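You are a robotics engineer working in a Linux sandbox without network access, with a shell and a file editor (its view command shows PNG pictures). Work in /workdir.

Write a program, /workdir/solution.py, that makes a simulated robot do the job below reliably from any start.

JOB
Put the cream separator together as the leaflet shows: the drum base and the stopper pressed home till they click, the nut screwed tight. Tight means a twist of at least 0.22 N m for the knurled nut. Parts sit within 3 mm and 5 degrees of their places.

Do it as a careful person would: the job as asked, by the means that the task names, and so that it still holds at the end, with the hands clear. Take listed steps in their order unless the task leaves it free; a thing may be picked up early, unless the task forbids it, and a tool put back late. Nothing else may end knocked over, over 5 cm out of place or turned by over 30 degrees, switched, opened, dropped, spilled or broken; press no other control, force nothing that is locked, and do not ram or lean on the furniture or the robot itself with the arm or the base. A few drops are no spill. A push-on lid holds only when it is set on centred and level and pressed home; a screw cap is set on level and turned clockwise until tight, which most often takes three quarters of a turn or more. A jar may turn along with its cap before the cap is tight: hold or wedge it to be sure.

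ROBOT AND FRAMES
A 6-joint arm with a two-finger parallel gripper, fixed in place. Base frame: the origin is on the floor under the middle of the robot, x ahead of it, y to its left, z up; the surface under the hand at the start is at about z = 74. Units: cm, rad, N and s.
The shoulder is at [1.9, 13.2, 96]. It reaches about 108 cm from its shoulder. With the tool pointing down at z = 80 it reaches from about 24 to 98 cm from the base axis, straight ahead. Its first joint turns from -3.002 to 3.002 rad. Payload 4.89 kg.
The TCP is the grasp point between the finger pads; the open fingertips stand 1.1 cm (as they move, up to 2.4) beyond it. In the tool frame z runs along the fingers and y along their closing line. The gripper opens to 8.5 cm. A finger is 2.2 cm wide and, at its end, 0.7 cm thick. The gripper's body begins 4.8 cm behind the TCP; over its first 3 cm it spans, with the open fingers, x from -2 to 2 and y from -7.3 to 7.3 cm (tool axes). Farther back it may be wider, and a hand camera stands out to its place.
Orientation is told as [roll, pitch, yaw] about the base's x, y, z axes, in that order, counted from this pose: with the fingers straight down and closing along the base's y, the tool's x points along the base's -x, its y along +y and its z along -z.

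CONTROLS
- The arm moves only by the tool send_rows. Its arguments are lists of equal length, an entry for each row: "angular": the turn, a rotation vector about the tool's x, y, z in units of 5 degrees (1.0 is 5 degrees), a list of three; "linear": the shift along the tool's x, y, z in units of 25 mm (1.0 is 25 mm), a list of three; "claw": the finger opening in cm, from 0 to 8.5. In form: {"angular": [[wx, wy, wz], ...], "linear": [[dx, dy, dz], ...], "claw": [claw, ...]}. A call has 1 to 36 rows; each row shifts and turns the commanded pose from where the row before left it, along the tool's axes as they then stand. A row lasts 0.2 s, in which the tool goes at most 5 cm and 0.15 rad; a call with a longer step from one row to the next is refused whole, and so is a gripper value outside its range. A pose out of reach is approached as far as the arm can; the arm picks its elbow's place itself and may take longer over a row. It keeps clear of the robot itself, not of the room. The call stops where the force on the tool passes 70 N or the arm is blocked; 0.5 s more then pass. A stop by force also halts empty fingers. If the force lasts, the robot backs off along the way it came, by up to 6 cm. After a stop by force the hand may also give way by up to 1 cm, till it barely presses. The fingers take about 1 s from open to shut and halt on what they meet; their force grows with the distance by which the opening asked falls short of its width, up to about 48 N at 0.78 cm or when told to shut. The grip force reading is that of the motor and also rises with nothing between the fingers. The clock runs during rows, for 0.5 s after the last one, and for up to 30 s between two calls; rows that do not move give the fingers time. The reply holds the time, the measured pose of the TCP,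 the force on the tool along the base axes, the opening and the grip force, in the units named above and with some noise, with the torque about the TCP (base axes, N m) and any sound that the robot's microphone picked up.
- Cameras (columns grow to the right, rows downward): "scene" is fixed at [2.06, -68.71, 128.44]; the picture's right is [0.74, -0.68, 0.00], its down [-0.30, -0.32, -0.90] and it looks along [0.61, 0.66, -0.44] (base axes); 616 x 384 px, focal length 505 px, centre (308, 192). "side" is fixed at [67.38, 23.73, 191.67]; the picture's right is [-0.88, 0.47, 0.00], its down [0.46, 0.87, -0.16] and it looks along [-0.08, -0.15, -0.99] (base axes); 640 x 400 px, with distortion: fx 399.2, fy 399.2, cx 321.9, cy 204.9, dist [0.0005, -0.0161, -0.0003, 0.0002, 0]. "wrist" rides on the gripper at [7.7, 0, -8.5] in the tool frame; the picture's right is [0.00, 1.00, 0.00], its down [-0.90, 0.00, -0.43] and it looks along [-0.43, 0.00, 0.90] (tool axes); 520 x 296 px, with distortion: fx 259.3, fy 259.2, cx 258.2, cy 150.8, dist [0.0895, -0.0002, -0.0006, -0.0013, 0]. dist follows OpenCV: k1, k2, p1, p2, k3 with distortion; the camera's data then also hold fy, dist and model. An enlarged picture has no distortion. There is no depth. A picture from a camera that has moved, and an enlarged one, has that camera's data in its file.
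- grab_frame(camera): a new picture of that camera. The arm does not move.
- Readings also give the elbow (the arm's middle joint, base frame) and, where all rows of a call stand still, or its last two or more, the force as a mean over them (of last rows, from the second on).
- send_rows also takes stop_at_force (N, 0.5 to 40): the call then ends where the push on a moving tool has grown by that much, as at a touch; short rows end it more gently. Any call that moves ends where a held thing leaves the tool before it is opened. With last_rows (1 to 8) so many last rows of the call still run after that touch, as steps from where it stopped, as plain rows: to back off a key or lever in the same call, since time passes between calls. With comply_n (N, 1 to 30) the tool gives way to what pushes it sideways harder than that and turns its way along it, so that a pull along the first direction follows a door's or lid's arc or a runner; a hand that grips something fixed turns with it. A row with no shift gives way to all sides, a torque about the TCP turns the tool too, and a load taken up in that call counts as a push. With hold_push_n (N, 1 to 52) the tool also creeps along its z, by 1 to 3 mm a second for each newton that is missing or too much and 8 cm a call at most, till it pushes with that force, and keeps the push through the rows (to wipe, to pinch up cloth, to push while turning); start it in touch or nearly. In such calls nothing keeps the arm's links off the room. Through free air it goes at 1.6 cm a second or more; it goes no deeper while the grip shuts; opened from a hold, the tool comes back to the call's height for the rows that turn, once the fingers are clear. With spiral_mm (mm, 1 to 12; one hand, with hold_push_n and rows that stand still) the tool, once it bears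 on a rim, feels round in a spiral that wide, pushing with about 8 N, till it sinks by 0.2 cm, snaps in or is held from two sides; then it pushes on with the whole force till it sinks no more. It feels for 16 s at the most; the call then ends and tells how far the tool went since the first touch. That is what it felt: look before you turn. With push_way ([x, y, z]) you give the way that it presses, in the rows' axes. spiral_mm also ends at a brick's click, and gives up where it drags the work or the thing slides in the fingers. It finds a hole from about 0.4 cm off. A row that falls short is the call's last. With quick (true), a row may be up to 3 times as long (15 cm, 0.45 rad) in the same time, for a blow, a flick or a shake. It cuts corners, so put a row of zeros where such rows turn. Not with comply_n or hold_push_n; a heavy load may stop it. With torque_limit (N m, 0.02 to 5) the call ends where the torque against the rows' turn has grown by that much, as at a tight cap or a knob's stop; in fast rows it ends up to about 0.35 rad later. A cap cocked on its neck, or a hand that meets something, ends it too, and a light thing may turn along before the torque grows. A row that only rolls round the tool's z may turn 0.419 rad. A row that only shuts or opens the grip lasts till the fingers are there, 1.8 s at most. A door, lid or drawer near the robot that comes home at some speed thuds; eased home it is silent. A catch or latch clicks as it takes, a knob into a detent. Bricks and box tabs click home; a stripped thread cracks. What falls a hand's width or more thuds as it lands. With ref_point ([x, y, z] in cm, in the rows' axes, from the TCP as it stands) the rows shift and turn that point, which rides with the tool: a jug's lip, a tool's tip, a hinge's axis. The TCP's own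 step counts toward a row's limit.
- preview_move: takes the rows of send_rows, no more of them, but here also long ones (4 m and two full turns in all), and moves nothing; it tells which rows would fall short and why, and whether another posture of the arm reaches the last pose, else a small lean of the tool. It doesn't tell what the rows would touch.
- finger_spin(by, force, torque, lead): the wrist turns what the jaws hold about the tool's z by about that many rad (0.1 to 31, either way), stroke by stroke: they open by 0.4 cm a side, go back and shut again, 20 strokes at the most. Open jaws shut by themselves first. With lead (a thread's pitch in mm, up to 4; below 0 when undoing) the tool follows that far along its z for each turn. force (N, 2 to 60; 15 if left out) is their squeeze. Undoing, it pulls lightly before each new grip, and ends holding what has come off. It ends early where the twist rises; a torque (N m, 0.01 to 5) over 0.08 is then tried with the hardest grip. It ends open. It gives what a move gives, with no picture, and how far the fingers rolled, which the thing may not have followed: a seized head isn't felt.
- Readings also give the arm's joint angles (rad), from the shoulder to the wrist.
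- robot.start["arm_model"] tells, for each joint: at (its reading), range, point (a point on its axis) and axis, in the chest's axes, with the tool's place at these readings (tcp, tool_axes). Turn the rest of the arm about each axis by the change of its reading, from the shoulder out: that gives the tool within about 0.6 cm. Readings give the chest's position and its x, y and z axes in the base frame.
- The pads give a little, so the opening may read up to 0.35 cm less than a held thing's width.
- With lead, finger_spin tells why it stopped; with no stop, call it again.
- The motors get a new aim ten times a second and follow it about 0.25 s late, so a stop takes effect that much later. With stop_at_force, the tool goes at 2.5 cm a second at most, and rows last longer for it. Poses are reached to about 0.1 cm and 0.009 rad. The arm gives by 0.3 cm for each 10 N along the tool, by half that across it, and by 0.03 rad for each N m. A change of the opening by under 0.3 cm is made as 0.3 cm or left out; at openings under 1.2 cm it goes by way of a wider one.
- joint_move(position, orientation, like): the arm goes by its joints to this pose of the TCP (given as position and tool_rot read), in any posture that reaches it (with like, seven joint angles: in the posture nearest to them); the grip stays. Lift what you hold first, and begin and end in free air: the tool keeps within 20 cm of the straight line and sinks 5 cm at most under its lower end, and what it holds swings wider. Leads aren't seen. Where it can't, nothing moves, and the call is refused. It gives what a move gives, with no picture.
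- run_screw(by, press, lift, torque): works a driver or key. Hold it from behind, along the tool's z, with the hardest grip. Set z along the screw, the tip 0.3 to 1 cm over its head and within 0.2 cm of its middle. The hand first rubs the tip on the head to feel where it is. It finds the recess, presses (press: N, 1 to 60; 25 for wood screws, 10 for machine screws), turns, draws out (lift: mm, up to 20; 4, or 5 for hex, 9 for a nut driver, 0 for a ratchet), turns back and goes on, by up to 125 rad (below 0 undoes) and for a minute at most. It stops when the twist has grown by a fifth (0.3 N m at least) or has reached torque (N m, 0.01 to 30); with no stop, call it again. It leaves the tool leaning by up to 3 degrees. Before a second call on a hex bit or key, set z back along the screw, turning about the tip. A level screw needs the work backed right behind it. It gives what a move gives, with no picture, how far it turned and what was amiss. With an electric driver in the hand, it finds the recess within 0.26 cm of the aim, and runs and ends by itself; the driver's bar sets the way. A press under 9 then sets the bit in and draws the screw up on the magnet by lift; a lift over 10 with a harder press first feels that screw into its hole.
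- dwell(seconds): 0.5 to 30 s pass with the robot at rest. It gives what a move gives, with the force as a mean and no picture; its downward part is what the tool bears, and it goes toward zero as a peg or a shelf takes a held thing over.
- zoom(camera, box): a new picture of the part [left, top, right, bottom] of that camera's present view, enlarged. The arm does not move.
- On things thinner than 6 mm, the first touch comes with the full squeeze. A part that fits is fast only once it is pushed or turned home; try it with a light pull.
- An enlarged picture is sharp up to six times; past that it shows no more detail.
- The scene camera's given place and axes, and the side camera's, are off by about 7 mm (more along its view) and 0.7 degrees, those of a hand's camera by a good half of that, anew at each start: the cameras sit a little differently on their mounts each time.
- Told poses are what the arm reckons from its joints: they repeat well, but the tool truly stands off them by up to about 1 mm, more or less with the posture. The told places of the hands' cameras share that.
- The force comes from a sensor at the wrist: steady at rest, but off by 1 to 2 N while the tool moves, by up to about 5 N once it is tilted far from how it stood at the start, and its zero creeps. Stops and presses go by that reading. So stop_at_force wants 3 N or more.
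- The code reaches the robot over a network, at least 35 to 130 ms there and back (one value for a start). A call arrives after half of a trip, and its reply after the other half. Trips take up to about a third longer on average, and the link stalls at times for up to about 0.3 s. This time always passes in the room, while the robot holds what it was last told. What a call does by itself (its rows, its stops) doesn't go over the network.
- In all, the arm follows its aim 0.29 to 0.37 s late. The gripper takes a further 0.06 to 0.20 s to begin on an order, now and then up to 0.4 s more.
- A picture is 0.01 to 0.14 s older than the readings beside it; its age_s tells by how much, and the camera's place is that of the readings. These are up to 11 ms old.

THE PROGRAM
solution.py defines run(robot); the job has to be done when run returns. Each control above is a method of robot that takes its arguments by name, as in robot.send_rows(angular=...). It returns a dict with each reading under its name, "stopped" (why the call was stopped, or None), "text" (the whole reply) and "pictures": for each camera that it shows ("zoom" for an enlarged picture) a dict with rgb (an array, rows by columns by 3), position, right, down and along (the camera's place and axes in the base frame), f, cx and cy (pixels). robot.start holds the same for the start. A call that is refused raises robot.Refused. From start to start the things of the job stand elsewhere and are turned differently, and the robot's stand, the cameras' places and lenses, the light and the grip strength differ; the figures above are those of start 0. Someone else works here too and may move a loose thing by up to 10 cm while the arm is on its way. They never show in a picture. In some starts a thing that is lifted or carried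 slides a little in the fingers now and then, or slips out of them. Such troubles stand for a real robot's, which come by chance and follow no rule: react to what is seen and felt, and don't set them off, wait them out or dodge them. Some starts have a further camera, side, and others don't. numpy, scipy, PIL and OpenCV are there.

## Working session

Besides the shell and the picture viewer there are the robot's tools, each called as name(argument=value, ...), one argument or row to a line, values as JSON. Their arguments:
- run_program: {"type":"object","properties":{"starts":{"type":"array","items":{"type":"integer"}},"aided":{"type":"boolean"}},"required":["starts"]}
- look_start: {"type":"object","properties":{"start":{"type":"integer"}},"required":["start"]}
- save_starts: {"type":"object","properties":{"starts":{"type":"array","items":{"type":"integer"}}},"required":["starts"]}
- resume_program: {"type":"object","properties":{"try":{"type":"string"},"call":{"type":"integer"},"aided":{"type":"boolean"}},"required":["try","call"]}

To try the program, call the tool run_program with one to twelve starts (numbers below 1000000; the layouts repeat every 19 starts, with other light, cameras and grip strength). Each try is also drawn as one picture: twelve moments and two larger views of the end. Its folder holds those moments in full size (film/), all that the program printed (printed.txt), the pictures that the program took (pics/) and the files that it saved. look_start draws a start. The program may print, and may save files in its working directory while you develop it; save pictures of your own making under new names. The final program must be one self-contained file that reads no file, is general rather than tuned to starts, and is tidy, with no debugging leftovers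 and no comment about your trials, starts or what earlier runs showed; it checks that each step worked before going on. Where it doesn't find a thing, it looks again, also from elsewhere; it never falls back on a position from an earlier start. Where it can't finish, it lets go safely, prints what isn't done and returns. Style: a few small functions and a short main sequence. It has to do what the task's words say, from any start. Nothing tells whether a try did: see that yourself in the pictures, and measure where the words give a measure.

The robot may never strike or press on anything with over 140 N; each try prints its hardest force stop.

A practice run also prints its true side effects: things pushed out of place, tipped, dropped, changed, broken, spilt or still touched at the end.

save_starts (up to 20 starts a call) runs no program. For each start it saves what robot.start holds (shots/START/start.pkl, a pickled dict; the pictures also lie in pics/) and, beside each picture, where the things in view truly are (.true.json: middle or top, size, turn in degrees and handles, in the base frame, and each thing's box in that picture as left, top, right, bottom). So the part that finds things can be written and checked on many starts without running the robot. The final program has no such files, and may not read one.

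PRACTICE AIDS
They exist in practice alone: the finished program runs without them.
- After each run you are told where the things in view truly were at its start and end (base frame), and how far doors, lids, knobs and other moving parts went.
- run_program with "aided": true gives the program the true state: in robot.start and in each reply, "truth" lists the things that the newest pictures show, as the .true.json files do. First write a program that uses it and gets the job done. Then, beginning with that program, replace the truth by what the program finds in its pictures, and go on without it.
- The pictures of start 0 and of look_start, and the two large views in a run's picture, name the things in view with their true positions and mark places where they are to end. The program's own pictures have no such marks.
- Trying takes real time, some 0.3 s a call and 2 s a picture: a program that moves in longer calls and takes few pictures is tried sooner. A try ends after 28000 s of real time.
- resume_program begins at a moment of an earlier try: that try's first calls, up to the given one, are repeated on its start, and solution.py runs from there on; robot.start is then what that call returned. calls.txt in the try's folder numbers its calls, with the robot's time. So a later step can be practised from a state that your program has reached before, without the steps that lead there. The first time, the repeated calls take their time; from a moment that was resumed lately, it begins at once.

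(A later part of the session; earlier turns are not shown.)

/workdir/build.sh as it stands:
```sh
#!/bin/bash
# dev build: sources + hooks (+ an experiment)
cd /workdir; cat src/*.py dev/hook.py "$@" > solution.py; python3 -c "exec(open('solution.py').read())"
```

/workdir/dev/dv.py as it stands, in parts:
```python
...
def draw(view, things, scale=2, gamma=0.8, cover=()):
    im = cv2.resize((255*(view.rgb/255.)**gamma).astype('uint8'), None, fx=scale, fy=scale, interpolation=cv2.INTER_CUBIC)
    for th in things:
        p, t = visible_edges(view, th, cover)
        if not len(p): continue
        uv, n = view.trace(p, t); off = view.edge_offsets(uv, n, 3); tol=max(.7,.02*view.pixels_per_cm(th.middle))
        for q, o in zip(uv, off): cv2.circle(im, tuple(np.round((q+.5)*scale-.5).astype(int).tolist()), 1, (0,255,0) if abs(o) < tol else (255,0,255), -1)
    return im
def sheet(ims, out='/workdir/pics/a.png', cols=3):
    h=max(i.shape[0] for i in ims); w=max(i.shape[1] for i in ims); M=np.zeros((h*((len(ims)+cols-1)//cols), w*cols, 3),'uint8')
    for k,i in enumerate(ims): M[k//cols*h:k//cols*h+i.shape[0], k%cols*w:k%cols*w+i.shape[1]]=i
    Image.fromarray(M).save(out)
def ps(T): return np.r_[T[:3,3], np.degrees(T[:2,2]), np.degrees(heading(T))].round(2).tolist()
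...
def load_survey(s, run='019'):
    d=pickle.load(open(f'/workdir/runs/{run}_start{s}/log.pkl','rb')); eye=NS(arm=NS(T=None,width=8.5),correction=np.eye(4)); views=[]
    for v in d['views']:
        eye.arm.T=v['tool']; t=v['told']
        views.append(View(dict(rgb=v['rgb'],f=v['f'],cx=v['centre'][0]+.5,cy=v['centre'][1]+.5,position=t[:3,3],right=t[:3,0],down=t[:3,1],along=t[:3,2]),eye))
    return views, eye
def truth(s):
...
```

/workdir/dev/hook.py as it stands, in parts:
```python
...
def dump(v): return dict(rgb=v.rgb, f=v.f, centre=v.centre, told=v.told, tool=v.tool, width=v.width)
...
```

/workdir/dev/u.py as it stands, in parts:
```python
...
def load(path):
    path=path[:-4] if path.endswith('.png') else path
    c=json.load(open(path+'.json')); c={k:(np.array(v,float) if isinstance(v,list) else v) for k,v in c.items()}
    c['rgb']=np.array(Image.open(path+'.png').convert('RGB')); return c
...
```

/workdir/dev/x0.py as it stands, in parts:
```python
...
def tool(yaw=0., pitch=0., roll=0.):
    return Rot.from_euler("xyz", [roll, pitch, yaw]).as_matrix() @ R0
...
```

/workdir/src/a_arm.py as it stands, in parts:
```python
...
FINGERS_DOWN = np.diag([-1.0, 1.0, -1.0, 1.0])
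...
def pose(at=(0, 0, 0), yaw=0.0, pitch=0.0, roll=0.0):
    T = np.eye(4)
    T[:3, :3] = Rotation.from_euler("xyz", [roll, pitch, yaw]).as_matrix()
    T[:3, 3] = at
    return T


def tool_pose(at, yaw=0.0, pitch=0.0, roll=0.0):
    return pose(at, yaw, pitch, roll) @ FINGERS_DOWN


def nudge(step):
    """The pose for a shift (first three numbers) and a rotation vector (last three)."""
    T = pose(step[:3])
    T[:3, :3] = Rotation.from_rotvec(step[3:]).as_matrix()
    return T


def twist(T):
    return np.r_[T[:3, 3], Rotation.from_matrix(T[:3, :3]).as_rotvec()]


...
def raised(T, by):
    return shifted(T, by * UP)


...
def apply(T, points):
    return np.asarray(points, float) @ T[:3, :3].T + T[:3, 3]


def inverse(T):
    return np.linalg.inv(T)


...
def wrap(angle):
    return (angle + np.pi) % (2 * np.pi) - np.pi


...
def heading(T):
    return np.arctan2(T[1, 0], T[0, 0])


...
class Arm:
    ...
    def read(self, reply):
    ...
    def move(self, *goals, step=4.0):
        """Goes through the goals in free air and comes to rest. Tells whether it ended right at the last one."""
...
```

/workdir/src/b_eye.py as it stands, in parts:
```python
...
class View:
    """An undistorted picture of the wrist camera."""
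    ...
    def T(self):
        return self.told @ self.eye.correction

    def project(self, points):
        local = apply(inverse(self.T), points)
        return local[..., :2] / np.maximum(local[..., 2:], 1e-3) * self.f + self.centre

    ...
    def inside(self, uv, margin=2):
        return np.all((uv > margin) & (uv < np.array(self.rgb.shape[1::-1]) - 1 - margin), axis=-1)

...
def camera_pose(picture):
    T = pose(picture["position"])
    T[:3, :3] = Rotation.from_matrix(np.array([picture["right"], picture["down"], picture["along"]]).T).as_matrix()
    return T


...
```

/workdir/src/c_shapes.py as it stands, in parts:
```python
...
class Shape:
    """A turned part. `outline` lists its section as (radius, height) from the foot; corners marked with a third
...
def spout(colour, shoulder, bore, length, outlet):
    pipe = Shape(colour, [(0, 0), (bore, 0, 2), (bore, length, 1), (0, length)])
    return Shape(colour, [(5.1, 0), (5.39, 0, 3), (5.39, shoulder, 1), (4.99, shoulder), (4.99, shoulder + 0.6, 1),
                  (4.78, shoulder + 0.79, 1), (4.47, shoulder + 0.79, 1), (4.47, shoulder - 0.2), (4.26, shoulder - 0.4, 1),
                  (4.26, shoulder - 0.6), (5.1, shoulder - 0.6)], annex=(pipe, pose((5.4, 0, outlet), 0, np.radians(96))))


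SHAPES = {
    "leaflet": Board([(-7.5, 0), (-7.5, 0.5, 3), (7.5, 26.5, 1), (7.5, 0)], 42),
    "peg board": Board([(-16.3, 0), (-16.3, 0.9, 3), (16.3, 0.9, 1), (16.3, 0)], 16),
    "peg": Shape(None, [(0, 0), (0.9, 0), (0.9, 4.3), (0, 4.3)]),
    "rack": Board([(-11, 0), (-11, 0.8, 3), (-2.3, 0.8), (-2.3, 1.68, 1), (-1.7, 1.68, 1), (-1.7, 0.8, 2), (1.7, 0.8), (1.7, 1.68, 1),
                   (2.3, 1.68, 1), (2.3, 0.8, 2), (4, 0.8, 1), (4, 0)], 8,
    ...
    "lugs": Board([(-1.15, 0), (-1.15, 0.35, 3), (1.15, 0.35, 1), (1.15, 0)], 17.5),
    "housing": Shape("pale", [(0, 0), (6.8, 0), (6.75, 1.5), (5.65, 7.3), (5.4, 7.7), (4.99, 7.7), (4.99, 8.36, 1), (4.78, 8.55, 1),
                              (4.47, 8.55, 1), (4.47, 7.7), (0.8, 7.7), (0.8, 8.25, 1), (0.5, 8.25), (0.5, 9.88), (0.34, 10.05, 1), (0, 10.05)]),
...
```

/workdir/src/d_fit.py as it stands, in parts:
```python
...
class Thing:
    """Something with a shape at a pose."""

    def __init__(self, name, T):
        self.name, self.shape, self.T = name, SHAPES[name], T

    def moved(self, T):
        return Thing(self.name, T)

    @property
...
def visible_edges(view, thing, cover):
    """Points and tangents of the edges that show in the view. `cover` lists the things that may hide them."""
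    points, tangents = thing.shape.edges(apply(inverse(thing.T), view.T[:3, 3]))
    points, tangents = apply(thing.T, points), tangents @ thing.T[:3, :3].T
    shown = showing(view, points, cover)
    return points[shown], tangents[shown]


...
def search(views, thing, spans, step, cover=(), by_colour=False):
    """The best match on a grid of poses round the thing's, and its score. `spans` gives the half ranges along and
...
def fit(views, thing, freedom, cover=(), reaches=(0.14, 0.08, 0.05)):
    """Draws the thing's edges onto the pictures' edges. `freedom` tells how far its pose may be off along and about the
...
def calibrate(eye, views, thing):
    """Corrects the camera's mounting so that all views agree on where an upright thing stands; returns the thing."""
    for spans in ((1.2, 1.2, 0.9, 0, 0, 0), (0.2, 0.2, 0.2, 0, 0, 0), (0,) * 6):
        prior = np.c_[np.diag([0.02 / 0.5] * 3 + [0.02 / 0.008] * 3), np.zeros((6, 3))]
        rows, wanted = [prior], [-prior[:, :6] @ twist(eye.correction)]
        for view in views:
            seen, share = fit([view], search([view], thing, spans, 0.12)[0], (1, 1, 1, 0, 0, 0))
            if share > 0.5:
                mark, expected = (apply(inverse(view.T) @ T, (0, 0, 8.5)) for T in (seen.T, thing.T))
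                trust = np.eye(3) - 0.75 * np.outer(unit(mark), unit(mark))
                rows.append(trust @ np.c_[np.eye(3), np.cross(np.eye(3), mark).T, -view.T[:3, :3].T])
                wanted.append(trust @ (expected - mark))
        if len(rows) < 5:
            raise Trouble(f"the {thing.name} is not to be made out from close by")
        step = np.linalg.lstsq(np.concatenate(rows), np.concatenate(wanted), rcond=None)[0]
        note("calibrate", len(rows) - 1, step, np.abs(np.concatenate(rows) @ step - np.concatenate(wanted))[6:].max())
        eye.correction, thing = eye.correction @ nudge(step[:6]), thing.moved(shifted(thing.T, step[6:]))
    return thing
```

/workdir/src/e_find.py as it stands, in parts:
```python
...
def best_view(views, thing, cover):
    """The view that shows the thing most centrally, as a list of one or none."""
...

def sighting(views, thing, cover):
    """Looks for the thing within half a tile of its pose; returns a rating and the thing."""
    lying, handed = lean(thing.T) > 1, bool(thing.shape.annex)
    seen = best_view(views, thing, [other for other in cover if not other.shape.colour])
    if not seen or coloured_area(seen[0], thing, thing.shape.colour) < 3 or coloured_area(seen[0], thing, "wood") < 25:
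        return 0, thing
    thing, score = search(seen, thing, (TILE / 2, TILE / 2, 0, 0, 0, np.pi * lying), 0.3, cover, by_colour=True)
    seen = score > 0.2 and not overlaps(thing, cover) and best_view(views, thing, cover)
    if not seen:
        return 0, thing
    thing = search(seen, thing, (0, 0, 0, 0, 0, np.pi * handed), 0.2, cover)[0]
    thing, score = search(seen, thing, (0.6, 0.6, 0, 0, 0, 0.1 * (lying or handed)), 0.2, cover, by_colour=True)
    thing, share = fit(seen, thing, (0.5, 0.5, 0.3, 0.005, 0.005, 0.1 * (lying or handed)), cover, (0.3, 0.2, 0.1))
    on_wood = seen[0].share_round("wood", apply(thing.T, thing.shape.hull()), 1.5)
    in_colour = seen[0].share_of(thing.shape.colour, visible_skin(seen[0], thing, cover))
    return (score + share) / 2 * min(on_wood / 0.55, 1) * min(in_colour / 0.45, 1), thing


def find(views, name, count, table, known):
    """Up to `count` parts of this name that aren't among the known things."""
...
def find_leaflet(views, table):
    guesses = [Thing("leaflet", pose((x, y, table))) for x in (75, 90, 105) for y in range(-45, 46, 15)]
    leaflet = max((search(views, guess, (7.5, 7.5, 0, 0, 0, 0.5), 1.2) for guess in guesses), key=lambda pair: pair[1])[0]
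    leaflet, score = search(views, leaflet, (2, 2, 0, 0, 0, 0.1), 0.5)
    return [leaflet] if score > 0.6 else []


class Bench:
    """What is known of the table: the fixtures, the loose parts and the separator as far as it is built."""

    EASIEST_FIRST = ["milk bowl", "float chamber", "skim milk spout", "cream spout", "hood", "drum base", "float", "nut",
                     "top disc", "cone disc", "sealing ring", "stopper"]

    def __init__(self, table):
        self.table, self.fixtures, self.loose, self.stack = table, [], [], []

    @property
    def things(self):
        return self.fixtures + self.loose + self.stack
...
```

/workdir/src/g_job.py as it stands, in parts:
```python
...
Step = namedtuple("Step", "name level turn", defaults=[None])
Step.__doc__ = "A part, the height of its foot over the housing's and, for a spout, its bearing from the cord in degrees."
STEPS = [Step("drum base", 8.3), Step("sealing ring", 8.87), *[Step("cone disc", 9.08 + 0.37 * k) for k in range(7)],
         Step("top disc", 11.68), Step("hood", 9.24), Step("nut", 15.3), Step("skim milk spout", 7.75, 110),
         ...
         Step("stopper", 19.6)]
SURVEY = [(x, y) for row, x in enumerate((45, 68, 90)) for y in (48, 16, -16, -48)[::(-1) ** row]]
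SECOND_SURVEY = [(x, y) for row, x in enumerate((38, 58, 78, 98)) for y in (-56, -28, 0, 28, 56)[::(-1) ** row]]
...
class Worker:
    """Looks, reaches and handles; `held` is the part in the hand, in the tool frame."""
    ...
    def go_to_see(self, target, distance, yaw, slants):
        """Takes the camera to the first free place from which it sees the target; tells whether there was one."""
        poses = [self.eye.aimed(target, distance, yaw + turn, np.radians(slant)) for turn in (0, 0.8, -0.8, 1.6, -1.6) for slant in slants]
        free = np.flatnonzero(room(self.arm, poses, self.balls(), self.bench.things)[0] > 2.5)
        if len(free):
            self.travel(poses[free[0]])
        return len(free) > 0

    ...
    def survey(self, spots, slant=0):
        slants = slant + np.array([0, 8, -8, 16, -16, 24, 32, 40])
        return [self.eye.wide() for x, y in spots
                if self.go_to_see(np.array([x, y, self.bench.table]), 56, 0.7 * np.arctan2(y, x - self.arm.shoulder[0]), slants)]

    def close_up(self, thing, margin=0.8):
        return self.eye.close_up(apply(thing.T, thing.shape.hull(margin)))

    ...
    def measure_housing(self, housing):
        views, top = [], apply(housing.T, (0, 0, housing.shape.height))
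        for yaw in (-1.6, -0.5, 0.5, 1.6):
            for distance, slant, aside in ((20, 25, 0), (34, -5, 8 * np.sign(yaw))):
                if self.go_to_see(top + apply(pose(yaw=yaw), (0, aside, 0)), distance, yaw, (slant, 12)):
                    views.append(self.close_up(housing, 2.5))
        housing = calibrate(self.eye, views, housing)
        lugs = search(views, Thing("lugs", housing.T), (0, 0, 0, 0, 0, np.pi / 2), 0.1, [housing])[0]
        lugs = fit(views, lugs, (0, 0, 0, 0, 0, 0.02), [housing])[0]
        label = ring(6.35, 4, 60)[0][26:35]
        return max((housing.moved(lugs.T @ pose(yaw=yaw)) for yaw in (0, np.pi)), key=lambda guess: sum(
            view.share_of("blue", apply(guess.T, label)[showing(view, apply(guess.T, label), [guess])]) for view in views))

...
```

View /workdir/pics/a.png

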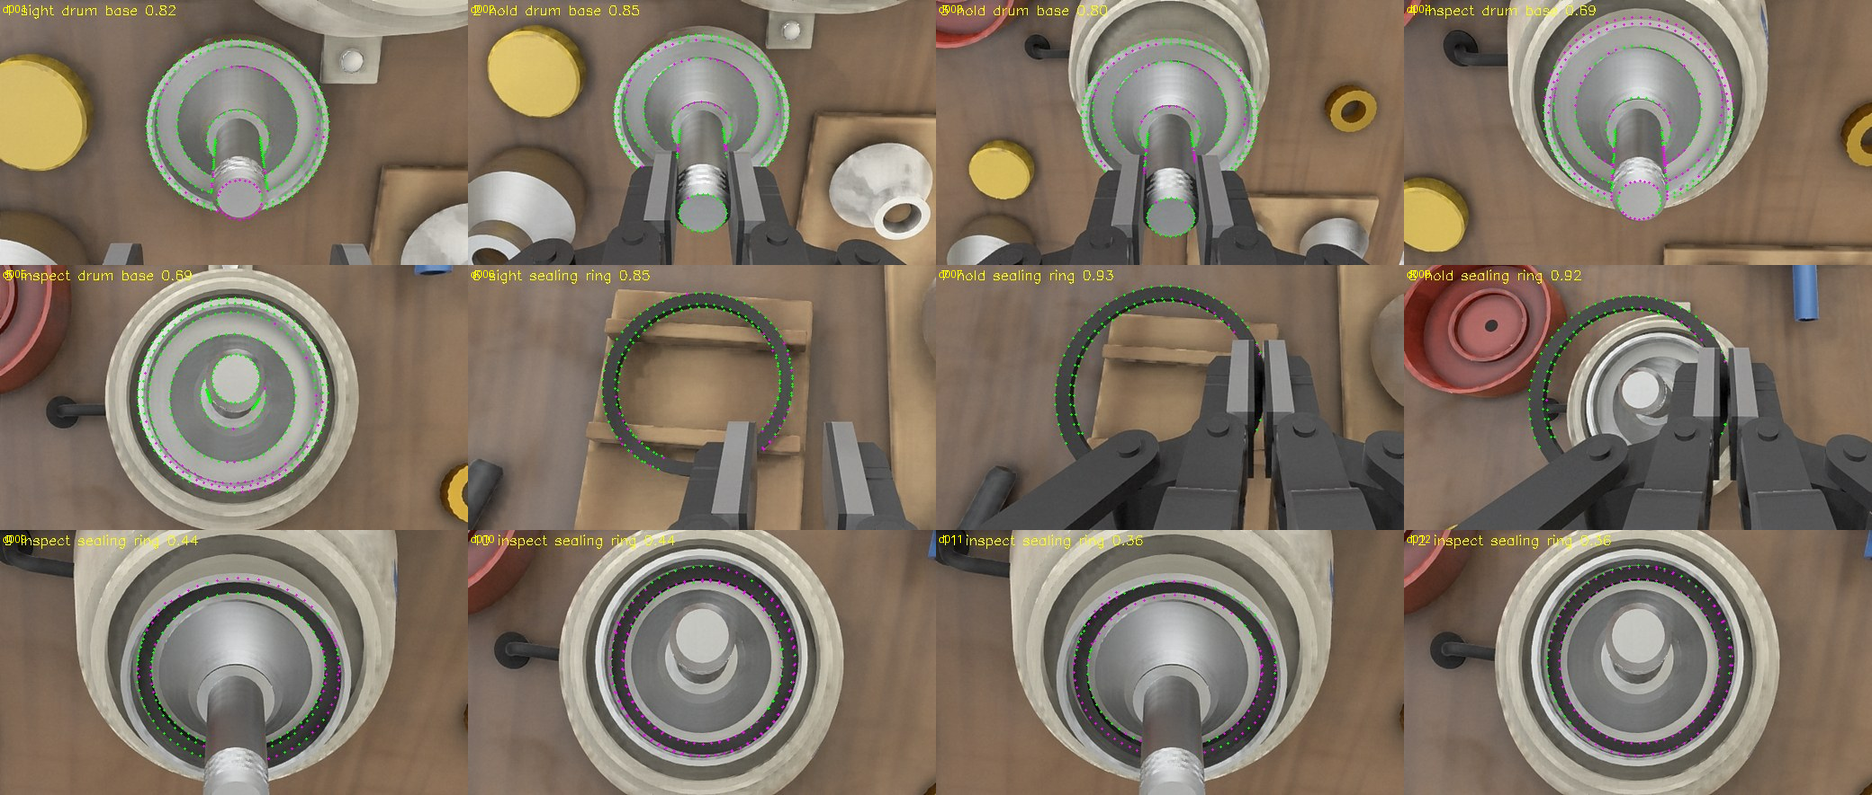

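```bash
cd /workdir; cat runs/020_start0/pics/003_zoom.json | tr -d ' \n'; echo; cat >> dev/dv.py <<'E'
def load_pics(run, corr=None):
    """the zoom pictures of a run, with the tool pose from the nominal mount"""
    eye=NS(arm=NS(T=None,width=8.5),correction=np.eye(4) if corr is None else corr); out=[]
    st=pickle.load(open('/workdir/shots/0/start.pkl','rb')); mount=inverse(tool_pose(st['position'],*st['tool_rot'][::-1]))@camera_pose(st['pictures']['wrist'])
    for f in sorted(glob.glob(f'/workdir/runs/{run}/pics/*_zoom.json')):
        p=json.load(open(f)); p['rgb']=np.array(Image.open(f[:-4]+'png').convert('RGB')); eye.arm.T=camera_pose(p)@inverse(mount); out.append(View(p,eye))
    return out,eye
E
cat > /tmp/v.py <<'E'
exec(open('dev/dv.py').read())
v,eye=load_pics('020_start0'); v=v[12:20]
for name,c in (('old',[-0.227,0.436,-0.428,0.0038,-0.0019,-0.0025]),('new',[-0.1697, 0.0735, -0.3486, -0.0053, -0.0045, -0.0013])):
    eye.correction=nudge(np.array(c)); H=Thing('housing',pose((54,5,74))); ims=[]
    for x in v:
        s,sh=fit([x],search([x],H,(.4,.4,.4,0,0,0),.12)[0],(1,1,1,0,0,0)); print(name,(s.T[:3,3]-H.T[:3,3]).round(2),round(sh,2),np.degrees(Rotation.from_matrix((x.tool@FINGERS_DOWN)[:3,:3]).as_euler('xyz')).round(0), apply(inverse(x.T),(54,5,82.5)).round(1)); ims.append(draw(x,[s],1))
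sheet(ims,cols=4)
E
python3 /tmp/v.py
```

```text
{"position":[44.99,47.98,129.98],"right":[-0.5808,0.814,0.0014],"down":[0.7914,0.5642,0.2348],"along":[0.1903,0.1375,-0.972],"f":441.0,"cx":256.6,"cy":248.9,"age_s":0.051}
old [ 0.02 -0.06  0.13] 0.84 [  0. -13. -92.] [ 0.4 -5.5 21.2]
old [ 0.01 -0.03  0.15] 0.82 [  0.  17. -92.] [ 8.6 -8.  34.8]
old [ 0.05 -0.04  0.11] 0.82 [ -0. -13. -29.] [ 0.2 -5.4 21.2]
old [ 0.01 -0.02  0.15] 0.85 [ -0.  17. -29.] [ 8.2 -8.  34.8]
old [ 0.07 -0.    0.13] 0.8 [  0. -13.  28.] [-0.2 -5.8 21. ]
old [0.03 0.05 0.11] 0.91 [-0. 17. 29.] [-8.2 -8.4 34.8]
old [0.03 0.05 0.15] 0.77 [ -0. -13.  92.] [ 0.  -6.2 20.6]
old [-0.03  0.01  0.11] 0.88 [ 0. 17. 92.] [-8.  -8.9 34.7]
new [ 0.03  0.   -0.05] 0.83 [  0. -13. -92.] [ 0.4 -5.3 21.1]
new [-0.01 -0.02 -0.04] 0.83 [  0.  17. -92.] [ 8.6 -8.  34.6]
new [ 0.   -0.01 -0.07] 0.81 [ -0. -13. -29.] [ 0.2 -5.2 21. ]
new [-0.01 -0.03 -0.04] 0.85 [ -0.  17. -29.] [ 8.2 -7.9 34.6]
new [ 0.01 -0.02 -0.05] 0.79 [  0. -13.  28.] [-0.2 -5.6 20.8]
new [ 0.01  0.01 -0.04] 0.91 [-0. 17. 29.] [-8.1 -8.3 34.7]
new [ 0.02 -0.01 -0.04] 0.75 [ -0. -13.  92.] [ 0.  -6.  20.4]
new [-0.01 -0.02 -0.05] 0.88 [ 0. 17. 92.] [-8.  -8.8 34.6]
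```

View /workdir/pics/a.png

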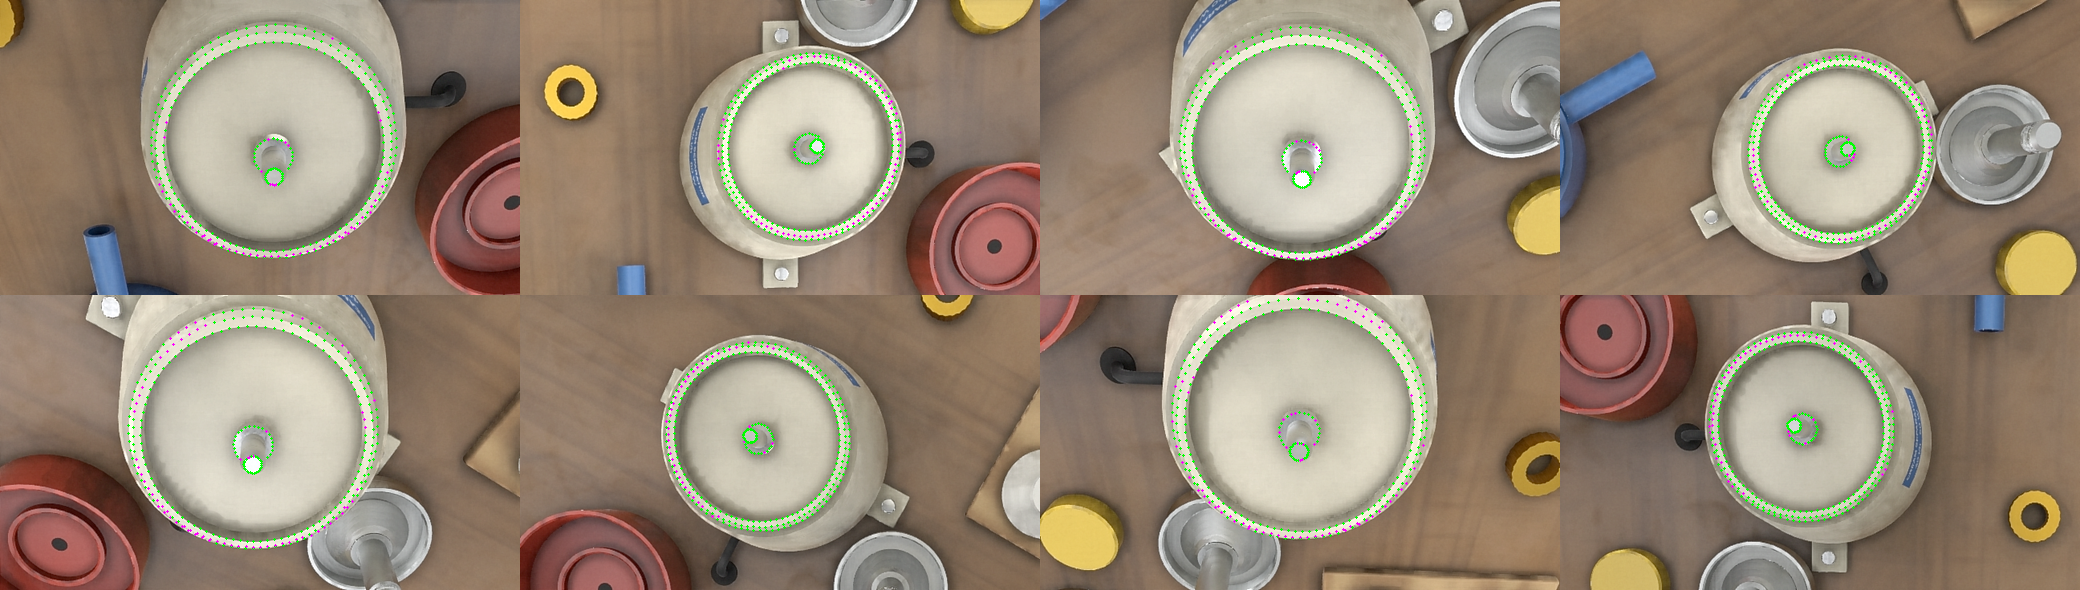

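```bash
cd /workdir; cat > dev/e10.py <<'E'


def run(robot):
    w = Worker(robot); b = w.bench
    w.arm.move(raised(w.arm.aim, max(b.table + 38 - w.arm.aim[2, 3], 0)))
    views = w.survey(SURVEY)
    b.fixtures = find_leaflet(views, b.table); b.stack = find(views, "housing", 1, b.table, b.fixtures)
    H = b.stack[0]; top = apply(H.T, (0, 0, 10)); out = []
    for yaw in (-1.8, -0.6, 0.6, 1.8):
        for d, slant, aside, ahead in ((15, 40, 0, 0), (16, 12, 0, 4), (18, -18, 0, 0), (38, -15, 12, 0), (38, 12, 0, 10), (38, 35, -12, 0)):
            if w.go_to_see(top + apply(pose(yaw=yaw), (-ahead, aside, 0)), d, yaw, (slant,)):
                out.append((yaw, d, slant, dump(w.close_up(H, 1))))
    pickle.dump(dict(H=H.T, views=out), open('cal.pkl', 'wb')); print(len(out))
E
./build.sh dev/e10.py
```

```text
(no output)
```

run_program(
  starts=[0,8],
)

```text
start 0: the program ran to its end; ended at 135 s after 73 calls; force stops 0; side effects: none; picture: runs/021_start0/film.png
truly, at the start (base frame, cm): sealing ring middle [59.7, 40.6, 75.9], turned -94.0 degrees; cone disc middle [40.4, 47.1, 77.1], turned -91.0 degrees; cone disc middle [40.2, 38.6, 77.1], turned -91.0 degrees; cone disc middle [40.0, 30.1, 77.1], turned -91.0 degrees; cone disc middle [39.9, 21.6, 77.1], turned -91.0 degrees; cone disc middle [48.9, 46.9, 77.1], turned -91.0 degrees; cone disc middle [48.7, 38.4, 77.1], turned -91.0 degrees; cone disc middle [48.5, 29.9, 77.1], turned -91.0 degrees; top disc middle [48.4, 21.4, 77.5], turned -91.0 degrees; drum hood middle [69.4, 23.4, 77.0], turned -169.0 degrees; skim milk spout middle [43.9, -10.1, 76.9], turned 91.0 degrees; cream spout middle [49.0, -28.0, 76.1], turned 180.0 degrees; float chamber middle [68.1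, -1.3, 75.9], turned -83.0 degrees; yellow float middle [67.5, 15.0, 74.8], turned 91.0 degrees; milk bowl middle [76.3, -30.3, 77.5], turned -106.0 degrees; drum base middle [58.7, 15.6, 77.9], turned 100.0 degrees
truly, at the end (base frame, cm): sealing ring middle [59.7, 40.6, 75.9], turned -94.0 degrees; cone disc middle [40.4, 47.1, 77.1], turned -91.0 degrees; cone disc middle [40.2, 38.6, 77.1], turned -91.0 degrees; cone disc middle [40.0, 30.1, 77.1], turned -91.0 degrees; cone disc middle [39.9, 21.6, 77.1], turned -91.0 degrees; cone disc middle [48.9, 46.9, 77.1], turned -91.0 degrees; cone disc middle [48.7, 38.4, 77.1], turned -91.0 degrees; cone disc middle [48.5, 29.9, 77.1], turned -91.0 degrees; top disc middle [48.4, 21.4, 77.5], turned -91.0 degrees; drum hood middle [69.4, 23.4, 77.0], turned -169.0 degrees; skim milk spout middle [43.9, -10.1, 76.9], turned 91.0 degrees; cream spout middle [49.0, -28.0, 76.1], turned 180.0 degrees; float chamber middle [68.1, -1.3, 75.9], turned -83.0 degrees; yellow float middle [67.5, 15.0, 74.8], turned 91.0 degrees; milk bowl middle [76.3, -30.3, 77.5], turned -106.0 degrees; drum base middle [60.8, 21.1, 77.9], turned 97.0 degrees
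24

start 8: the program ran to its end; ended at 129 s after 73 calls; force stops 0; side effects: none; picture: runs/021_start8/film.png
truly, at the start (base frame, cm): sealing ring middle [77.7, 28.7, 75.9], turned -104.0 degrees; cone disc middle [53.5, 33.6, 77.1], turned -89.0 degrees; cone disc middle [53.7, 25.1, 77.1], turned -89.0 degrees; cone disc middle [53.8, 16.6, 77.1], turned -89.0 degrees; cone disc middle [53.9, 8.1, 77.1], turned -89.0 degrees; cone disc middle [62.0, 33.7, 77.1], turned -89.0 degrees; cone disc middle [62.2, 25.2, 77.1], turned -89.0 degrees; cone disc middle [62.3, 16.7, 77.1], turned -89.0 degrees; top disc middle [62.4, 8.2, 77.5], turned -89.0 degrees; drum hood middle [80.4, 11.1, 77.0], turned -85.0 degrees; skim milk spout middle [58.9, -25.8, 76.9], turned -170.0 degrees; cream spout middle [64.0, -46.5, 76.1], turned -154.0 degrees; float chamber middle [90.5, -22.6, 75.9], turned -76.0 degrees; yellow float middle [77.9, -21.9, 74.8], turned -169.0 degrees; milk bowl middle [85.3, -48.6, 77.5], turned -70.0 degrees; drum base middle [54.2, -8.5, 77.9], turned -128.0 degrees
truly, at the end (base frame, cm): sealing ring middle [77.7, 28.7, 75.9], turned -104.0 degrees; cone disc middle [53.5, 33.6, 77.1], turned -89.0 degrees; cone disc middle [53.7, 25.1, 77.1], turned -89.0 degrees; cone disc middle [53.8, 16.6, 77.1], turned -89.0 degrees; cone disc middle [53.9, 8.1, 77.1], turned -89.0 degrees; cone disc middle [62.0, 33.7, 77.1], turned -89.0 degrees; cone disc middle [62.2, 25.2, 77.1], turned -89.0 degrees; cone disc middle [62.3, 16.7, 77.1], turned -89.0 degrees; top disc middle [62.4, 8.2, 77.5], turned -89.0 degrees; drum hood middle [80.4, 11.1, 77.0], turned -85.0 degrees; skim milk spout middle [58.9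, -25.8, 76.9], turned -170.0 degrees; cream spout middle [64.0, -46.5, 76.1], turned -154.0 degrees; float chamber middle [90.5, -22.6, 75.9], turned -76.0 degrees; yellow float middle [77.9, -21.9, 74.8], turned -169.0 degrees; milk bowl middle [85.3, -48.6, 77.5], turned -70.0 degrees; drum base middle [54.2, -8.5, 77.9], turned -128.0 degrees
24
```

```bash
cd /workdir; cat >> dev/dv.py <<'E'
def undump(v, eye):
    eye.arm.T=v['tool']; eye.arm.width=v['width']; t=v['told']
    return View(dict(rgb=v['rgb'],f=v['f'],cx=v['centre'][0]+.5,cy=v['centre'][1]+.5,position=t[:3,3],right=t[:3,0],down=t[:3,1],along=t[:3,2]),eye)
def new_eye(corr=None): return NS(arm=NS(T=None,width=8.5),correction=np.eye(4) if corr is None else corr)
E
cat > /tmp/v.py <<'E'
exec(open('dev/dv.py').read())
for s in (0,8):
    d=pickle.load(open(f'runs/021_start{s}/cal.pkl','rb')); eye=new_eye(); V=[undump(v[3],eye) for v in d['views']]; H=Thing('housing',d['H'])
    def cal(idx,tag):
        eye.correction=np.eye(4); h=calibrate(eye,[V[i] for i in idx],H)
        c=eye.correction; print(tag,twist(c).round(4),h.T[:3,3].round(2),'inhand',(apply(c,(0,3.5,12))-(0,3.5,12)).round(2)); return h
    h=cal(range(24),'all')
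    R=[]
    for x,m in zip(V,d['views']):
        t,sh=fit([x],h,(1,1,1,0,0,0)); R.append(np.r_[x.T[:3,:3].T@(t.T[:3,3]-h.T[:3,3]),sh])
    R=np.array(R).reshape(4,6,4)
    for k in range(6): print(d['views'][k][1:3],R[:,k].mean(0).round(2),R[:,k].std(0).round(2))
    cal([i for i in range(24) if i%6 in (0,2,4)],'024')
    cal([i for i in range(24) if i%6 in (0,1,2)],'012')
    cal([i for i in range(24) if i%6 in (0,2,3,5)],'0235')
    cal([i for i in range(24) if (i+i//6)%2],'chk')
    cal([i for i in range(24) if (i+i//6+1)%2],'chk')
    cal([0,1,2,3,4,5,18,19,20,21,22,23],'2yaw')
E
python3 /tmp/v.py
```

```text
all [-0.1845  0.3436 -0.4909  0.0011 -0.0036 -0.0016] [54.01  5.   74.13] inhand [-0.22  0.33 -0.49]
(15, 40) [-0.    0.01 -0.02  0.82] [0.01 0.   0.02 0.04]
(16, 12) [-0.   -0.01 -0.01  0.8 ] [0.02 0.01 0.01 0.03]
(18, -18) [0.   0.   0.   0.83] [0.02 0.01 0.01 0.04]
(38, -15) [ 0.04  0.01 -0.05  0.85] [0.   0.02 0.02 0.02]
(38, 12) [ 0.   -0.   -0.07  0.81] [0.02 0.01 0.02 0.02]
(38, 35) [-0.04  0.02 -0.06  0.84] [0.01 0.02 0.02 0.04]
024 [-0.1943  0.319  -0.4588  0.0005 -0.0034 -0.0008] [54.01  4.99 74.13] inhand [-0.23  0.31 -0.46]
012 [-0.1619  0.2339 -0.4879 -0.0043 -0.0048 -0.0029] [54.01  4.98 74.12] inhand [-0.21  0.28 -0.5 ]
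0235 [-0.1871  0.3384 -0.4972  0.001  -0.0035 -0.0016] [54.01  5.   74.13] inhand [-0.22  0.33 -0.49]
chk [-0.1884  0.3521 -0.5019  0.0012 -0.0035 -0.0013] [54.01  5.   74.14] inhand [-0.23  0.34 -0.5 ]
chk [-0.181   0.3354 -0.4797  0.0011 -0.0036 -0.0019] [54.01  5.   74.12] inhand [-0.22  0.32 -0.48]
2yaw [-0.2171  0.3346 -0.4777  0.0011 -0.0026 -0.0016] [54.01  5.   74.12] inhand [-0.24  0.32 -0.47]
all [ 0.2461 -0.1569 -0.3246  0.003  -0.0038  0.0094] [ 68.98 -10.11  74.12] inhand [ 0.17 -0.19 -0.31]
(15, 40) [0.01 0.   0.02 0.81] [0.02 0.01 0.03 0.01]
(16, 12) [ 0.   -0.02  0.02  0.78] [0.02 0.02 0.01 0.03]
(18, -18) [-0.02 -0.    0.03  0.83] [0.02 0.03 0.02 0.04]
(38, -15) [-0.01  0.02 -0.02  0.86] [0.01 0.01 0.03 0.04]
(38, 12) [ 0.   -0.01 -0.01  0.8 ] [0.02 0.03 0.02 0.02]
(38, 35) [ 0.    0.02 -0.03  0.83] [0.01 0.03 0.03 0.04]
024 [ 0.2874 -0.1732 -0.3405  0.0023 -0.0047  0.0045] [ 68.98 -10.11  74.12] inhand [ 0.22 -0.2  -0.33]
012 [ 0.1099 -0.2645 -0.3618 -0.0028  0.0036  0.0123] [ 68.98 -10.08  74.11] inhand [ 0.11 -0.23 -0.37]
0235 [ 0.2498 -0.165  -0.3123  0.0031 -0.0038  0.0094] [ 68.98 -10.1   74.12] inhand [ 0.17 -0.2  -0.3 ]
chk [ 0.2312 -0.1678 -0.3082  0.0029 -0.0033  0.0093] [ 68.99 -10.11  74.1 ] inhand [ 0.16 -0.2  -0.3 ]
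chk [ 0.2602 -0.147  -0.3382  0.0032 -0.0041  0.0094] [ 68.98 -10.1   74.13] inhand [ 0.18 -0.19 -0.33]
2yaw [ 0.2855 -0.1346 -0.3375  0.0037 -0.005   0.009 ] [ 68.98 -10.1   74.14] inhand [ 0.19 -0.18 -0.33]
```

```bash
cd /workdir; python3 - <<'E'
p='src/c_shapes.py'; s=open(p).read()
a=s.index('    "housing": Shape('); b=s.index('    "drum base"')
s=s[:a]+'''    "housing": Shape("pale", [(0, 0), (6.8, 0), (6.75, 1.5), (5.65, 7.4), (5.4, 7.8), (4.99, 7.8), (4.99, 8.47, 1), (4.78, 8.66, 1),
                              (4.47, 8.66, 1), (4.47, 7.8), (0.8, 7.8), (0.8, 8.36, 1), (0.5, 8.36), (0.5, 10), (0.34, 10.16, 1), (0, 10.16)]),
'''+s[b:]
open(p,'w').write(s)
p='src/d_fit.py'; s=open(p).read()
s=s.replace('''    def __init__(self, name, T):
        self.name, self.shape, self.T = name, SHAPES[name], T

    def moved(self, T):
        return Thing(self.name, T)
''','''    def __init__(self, name, T, shape=None):
        self.name, self.shape, self.T = name, shape or SHAPES[name], T

    def moved(self, T):
        return Thing(self.name, T, self.shape)
''').replace("(0, 0, 8.5))","(0, 0, 8.6))")
open(p,'w').write(s)
p='src/e_find.py'; s=open(p).read()
s=s.replace('''def sighting(''','''def aim_pipe(views, spout, cover):
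    """Turns a spout so that its pipe lies where the pictures show it."""
    def score(guess):
        pipe = Thing("pipe", guess.T @ spout.shape.annex[1], spout.shape.annex[0])
        return search(best_view(views, pipe, [*cover, spout.moved(guess.T @ pose(yaw=np.pi))]), pipe, np.zeros(6), 0.4, cover, by_colour=True)[1]
    return max((spout.moved(spout.T @ pose(yaw=yaw)) for yaw in np.radians(range(0, 360, 3))), key=score)


def sighting(''')
s=s.replace('''    thing = search(seen, thing, (0, 0, 0, 0, 0, np.pi * handed), 0.2, cover)[0]
''','''    if handed:
        thing = aim_pipe(views, thing, cover)
''')
open(p,'w').write(s)
p='src/g_job.py'; s=open(p).read()
a=s.index('STEPS = ['); b=s.index('SURVEY = [')
s=s[:a]+'''STEPS = [Step("drum base", 8.35), Step("sealing ring", 8.92), *[Step("cone disc", 9.13 + 0.37 * k) for k in range(7)],
         Step("top disc", 11.73), Step("hood", 9.29), Step("nut", 15.35), Step("skim milk spout", 7.8, 110),
         Step("cream spout", 12.78, -110), Step("float chamber", 16.15), Step("float", 17.45), Step("milk bowl", 19.15),
         Step("stopper", 19.65)]
'''+s[b:]
a=s.index('        for yaw in (-1.6, -0.5'); b=s.index('        housing = calibrate(')
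s=s[:a]+'''        stands = [(15, 40, 0, 0), (16, 12, -4, 0), (18, -18, 0, 0), (38, -15, 0, 12), (38, 12, -10, 0), (38, 35, 0, -12)]
        for k, yaw in enumerate((-1.8, -0.6, 0.6, 1.8)):
            for distance, slant, *aside in stands[k % 2::2][::(-1) ** k]:
                if self.go_to_see(top + apply(pose(yaw=yaw), (*aside, 0)), distance, yaw, [slant]):
                    views.append(self.close_up(housing, 1.5))
'''+s[b:]
open(p,'w').write(s)
E
cat > dev/t6.py <<'E'
exec(open('dev/dv.py').read())
for s in map(int,sys.argv[1:]):
    v,_=load_survey(s); tr=dict(truth(s)); known=[Thing(n,T) for n,T in pickle.load(open(f'/tmp/known{s}.pkl','rb'))]; out=[]
    for t in known:
        if 'spout' in t.name:
            t0=time.time(); r,u=sighting(v,t.moved(pose(t.T[:3,3])),[k for k in known if k is not t and 'disc' not in k.name])
            out.append('%.2f err %.1f %.1fs'%(r,np.degrees(wrap(heading(u.T)-heading(tr[t.name]))),time.time()-t0))
    print(s,out)
E
python3 dev/t6.py 0 1 2 3 4 5 6 8 12 17; ./build.sh
```

```text
0 ['0.70 err -0.4 0.9s', '0.74 err -0.4 0.8s']
1 ['0.63 err 0.2 1.0s', '0.65 err 0.1 0.9s']
2 ['0.69 err 0.3 0.7s', '0.74 err 0.6 0.8s']
3 ['0.72 err 0.4 0.9s', '0.70 err 1.2 0.8s']
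4 ['0.64 err -0.1 0.9s', '0.67 err 0.8 0.9s']
5 ['0.70 err 0.9 0.9s', '0.71 err 1.0 0.8s']
6 ['0.72 err -0.1 0.7s', '0.72 err -0.7 0.8s']
8 ['0.69 err 0.7 0.9s', '0.70 err 0.6 0.7s']
12 ['0.63 err 0.4 0.8s', '0.71 err 0.5 0.6s']
17 ['0.67 err 0.2 0.8s', '0.61 err 136.2 0.7s']
```

```bash
cd /workdir; cat > /tmp/v.py <<'E'
exec(open('dev/dv.py').read())
v,_=load_survey(17); tr=dict(truth(17)); print(ps(tr['cream spout']))
t=Thing('cream spout',tr['cream spout'])
sheet([draw(x,[t],1) for x in v if x.inside(x.project(t.middle),-60)],cols=3)
E
python3 /tmp/v.py
```

```text
[68.18, -47.88, 74.0, 0.0, -0.0, -54.0]
```

View /workdir/pics/a.png

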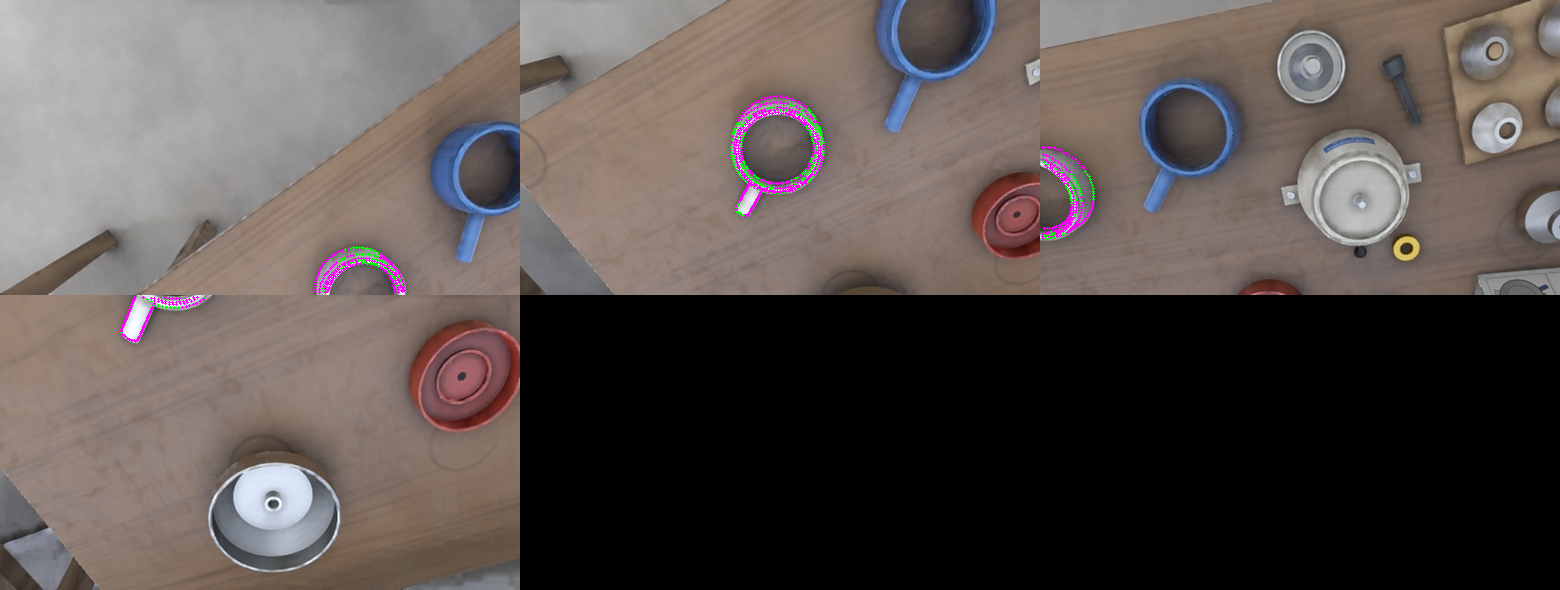

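```bash
cd /workdir; cat > /tmp/v.py <<'E'
exec(open('dev/dv.py').read())
v,_=load_survey(17); known=[Thing(n,T) for n,T in pickle.load(open(f'/tmp/known17.pkl','rb'))]; spout=[t for t in known if t.name=='cream spout'][0]; cover=[k for k in known if k is not spout]
spout=spout.moved(pose(spout.T[:3,3]))
for a in list(range(-66,-40,3))+list(range(70,100,3)):
    guess=spout.moved(spout.T@pose(yaw=np.radians(a))); pipe = Thing("pipe", guess.T @ spout.shape.annex[1], spout.shape.annex[0]); c=[*cover, spout.moved(guess.T @ pose(yaw=np.pi))]
    b=best_view(v,pipe,c); print(a,[v.index(x) for x in b],*[round(float(search(b,pipe,np.zeros(6),.4,cc,by_colour=True)[1]),2) for cc in (cover,c)], len(visible_edges(b[0],pipe,c)[0]) if b else 0)
E
python3 /tmp/v.py
```

```text
-66 [] 0.0 0.0 0
-63 [] 0.0 0.0 0
-60 [] 0.0 0.0 0
-57 [] 0.0 0.0 0
-54 [] 0.0 0.0 0
-51 [] 0.0 0.0 0
-48 [] 0.0 0.0 0
-45 [] 0.0 0.0 0
-42 [] 0.0 0.0 0
70 [4] 0.04 0.03 76
73 [4] 0.01 0.01 76
76 [4] 0.06 0.06 76
79 [4] 0.07 0.06 76
82 [4] 0.07 0.07 76
85 [4] 0.03 0.03 77
88 [4] 0.04 0.04 77
91 [4] 0.05 0.05 77
94 [4] 0.05 0.05 77
97 [4] 0.01 0.01 77
```

```bash
cd /workdir; python3 - <<'E'
p='src/e_find.py'; s=open(p).read()
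s=s.replace('''        return search(best_view(views, pipe, [*cover, spout.moved(guess.T @ pose(yaw=np.pi))]), pipe, np.zeros(6), 0.4, cover, by_colour=True)[1]
''','''        body = spout.moved(guess.T @ pose(yaw=np.pi))
        return search(best_view(views, pipe, cover), pipe, np.zeros(6), 0.5, [*cover, body], by_colour=True)[1]
''').replace("range(0, 360, 3)","range(0, 360, 4)")
s=s.replace("seen = score > 0.2 and","seen = score > 0.25 and")
open(p,'w').write(s)
E
python3 dev/t6.py 0 1 2 3 4 5 6 8 12 17; ./build.sh
```

```text
0 ['0.72 err -0.4 0.6s', '0.74 err -0.4 0.5s']
1 ['0.64 err 0.2 0.5s', '0.65 err 0.1 0.5s']
2 ['0.69 err 0.3 0.5s', '0.73 err 0.5 0.5s']
3 ['0.72 err 0.4 0.5s', '0.70 err 1.2 0.5s']
4 ['0.64 err -0.1 0.5s', '0.68 err 0.8 0.5s']
5 ['0.71 err 0.9 0.5s', '0.71 err 1.0 0.5s']
6 ['0.72 err -0.1 0.5s', '0.72 err -0.7 0.5s']
8 ['0.68 err 0.7 0.6s', '0.70 err 0.6 0.5s']
12 ['0.61 err -7.2 0.5s', '0.71 err 0.5 0.5s']
17 ['0.67 err 0.2 0.5s', '0.70 err 0.2 0.5s']
```

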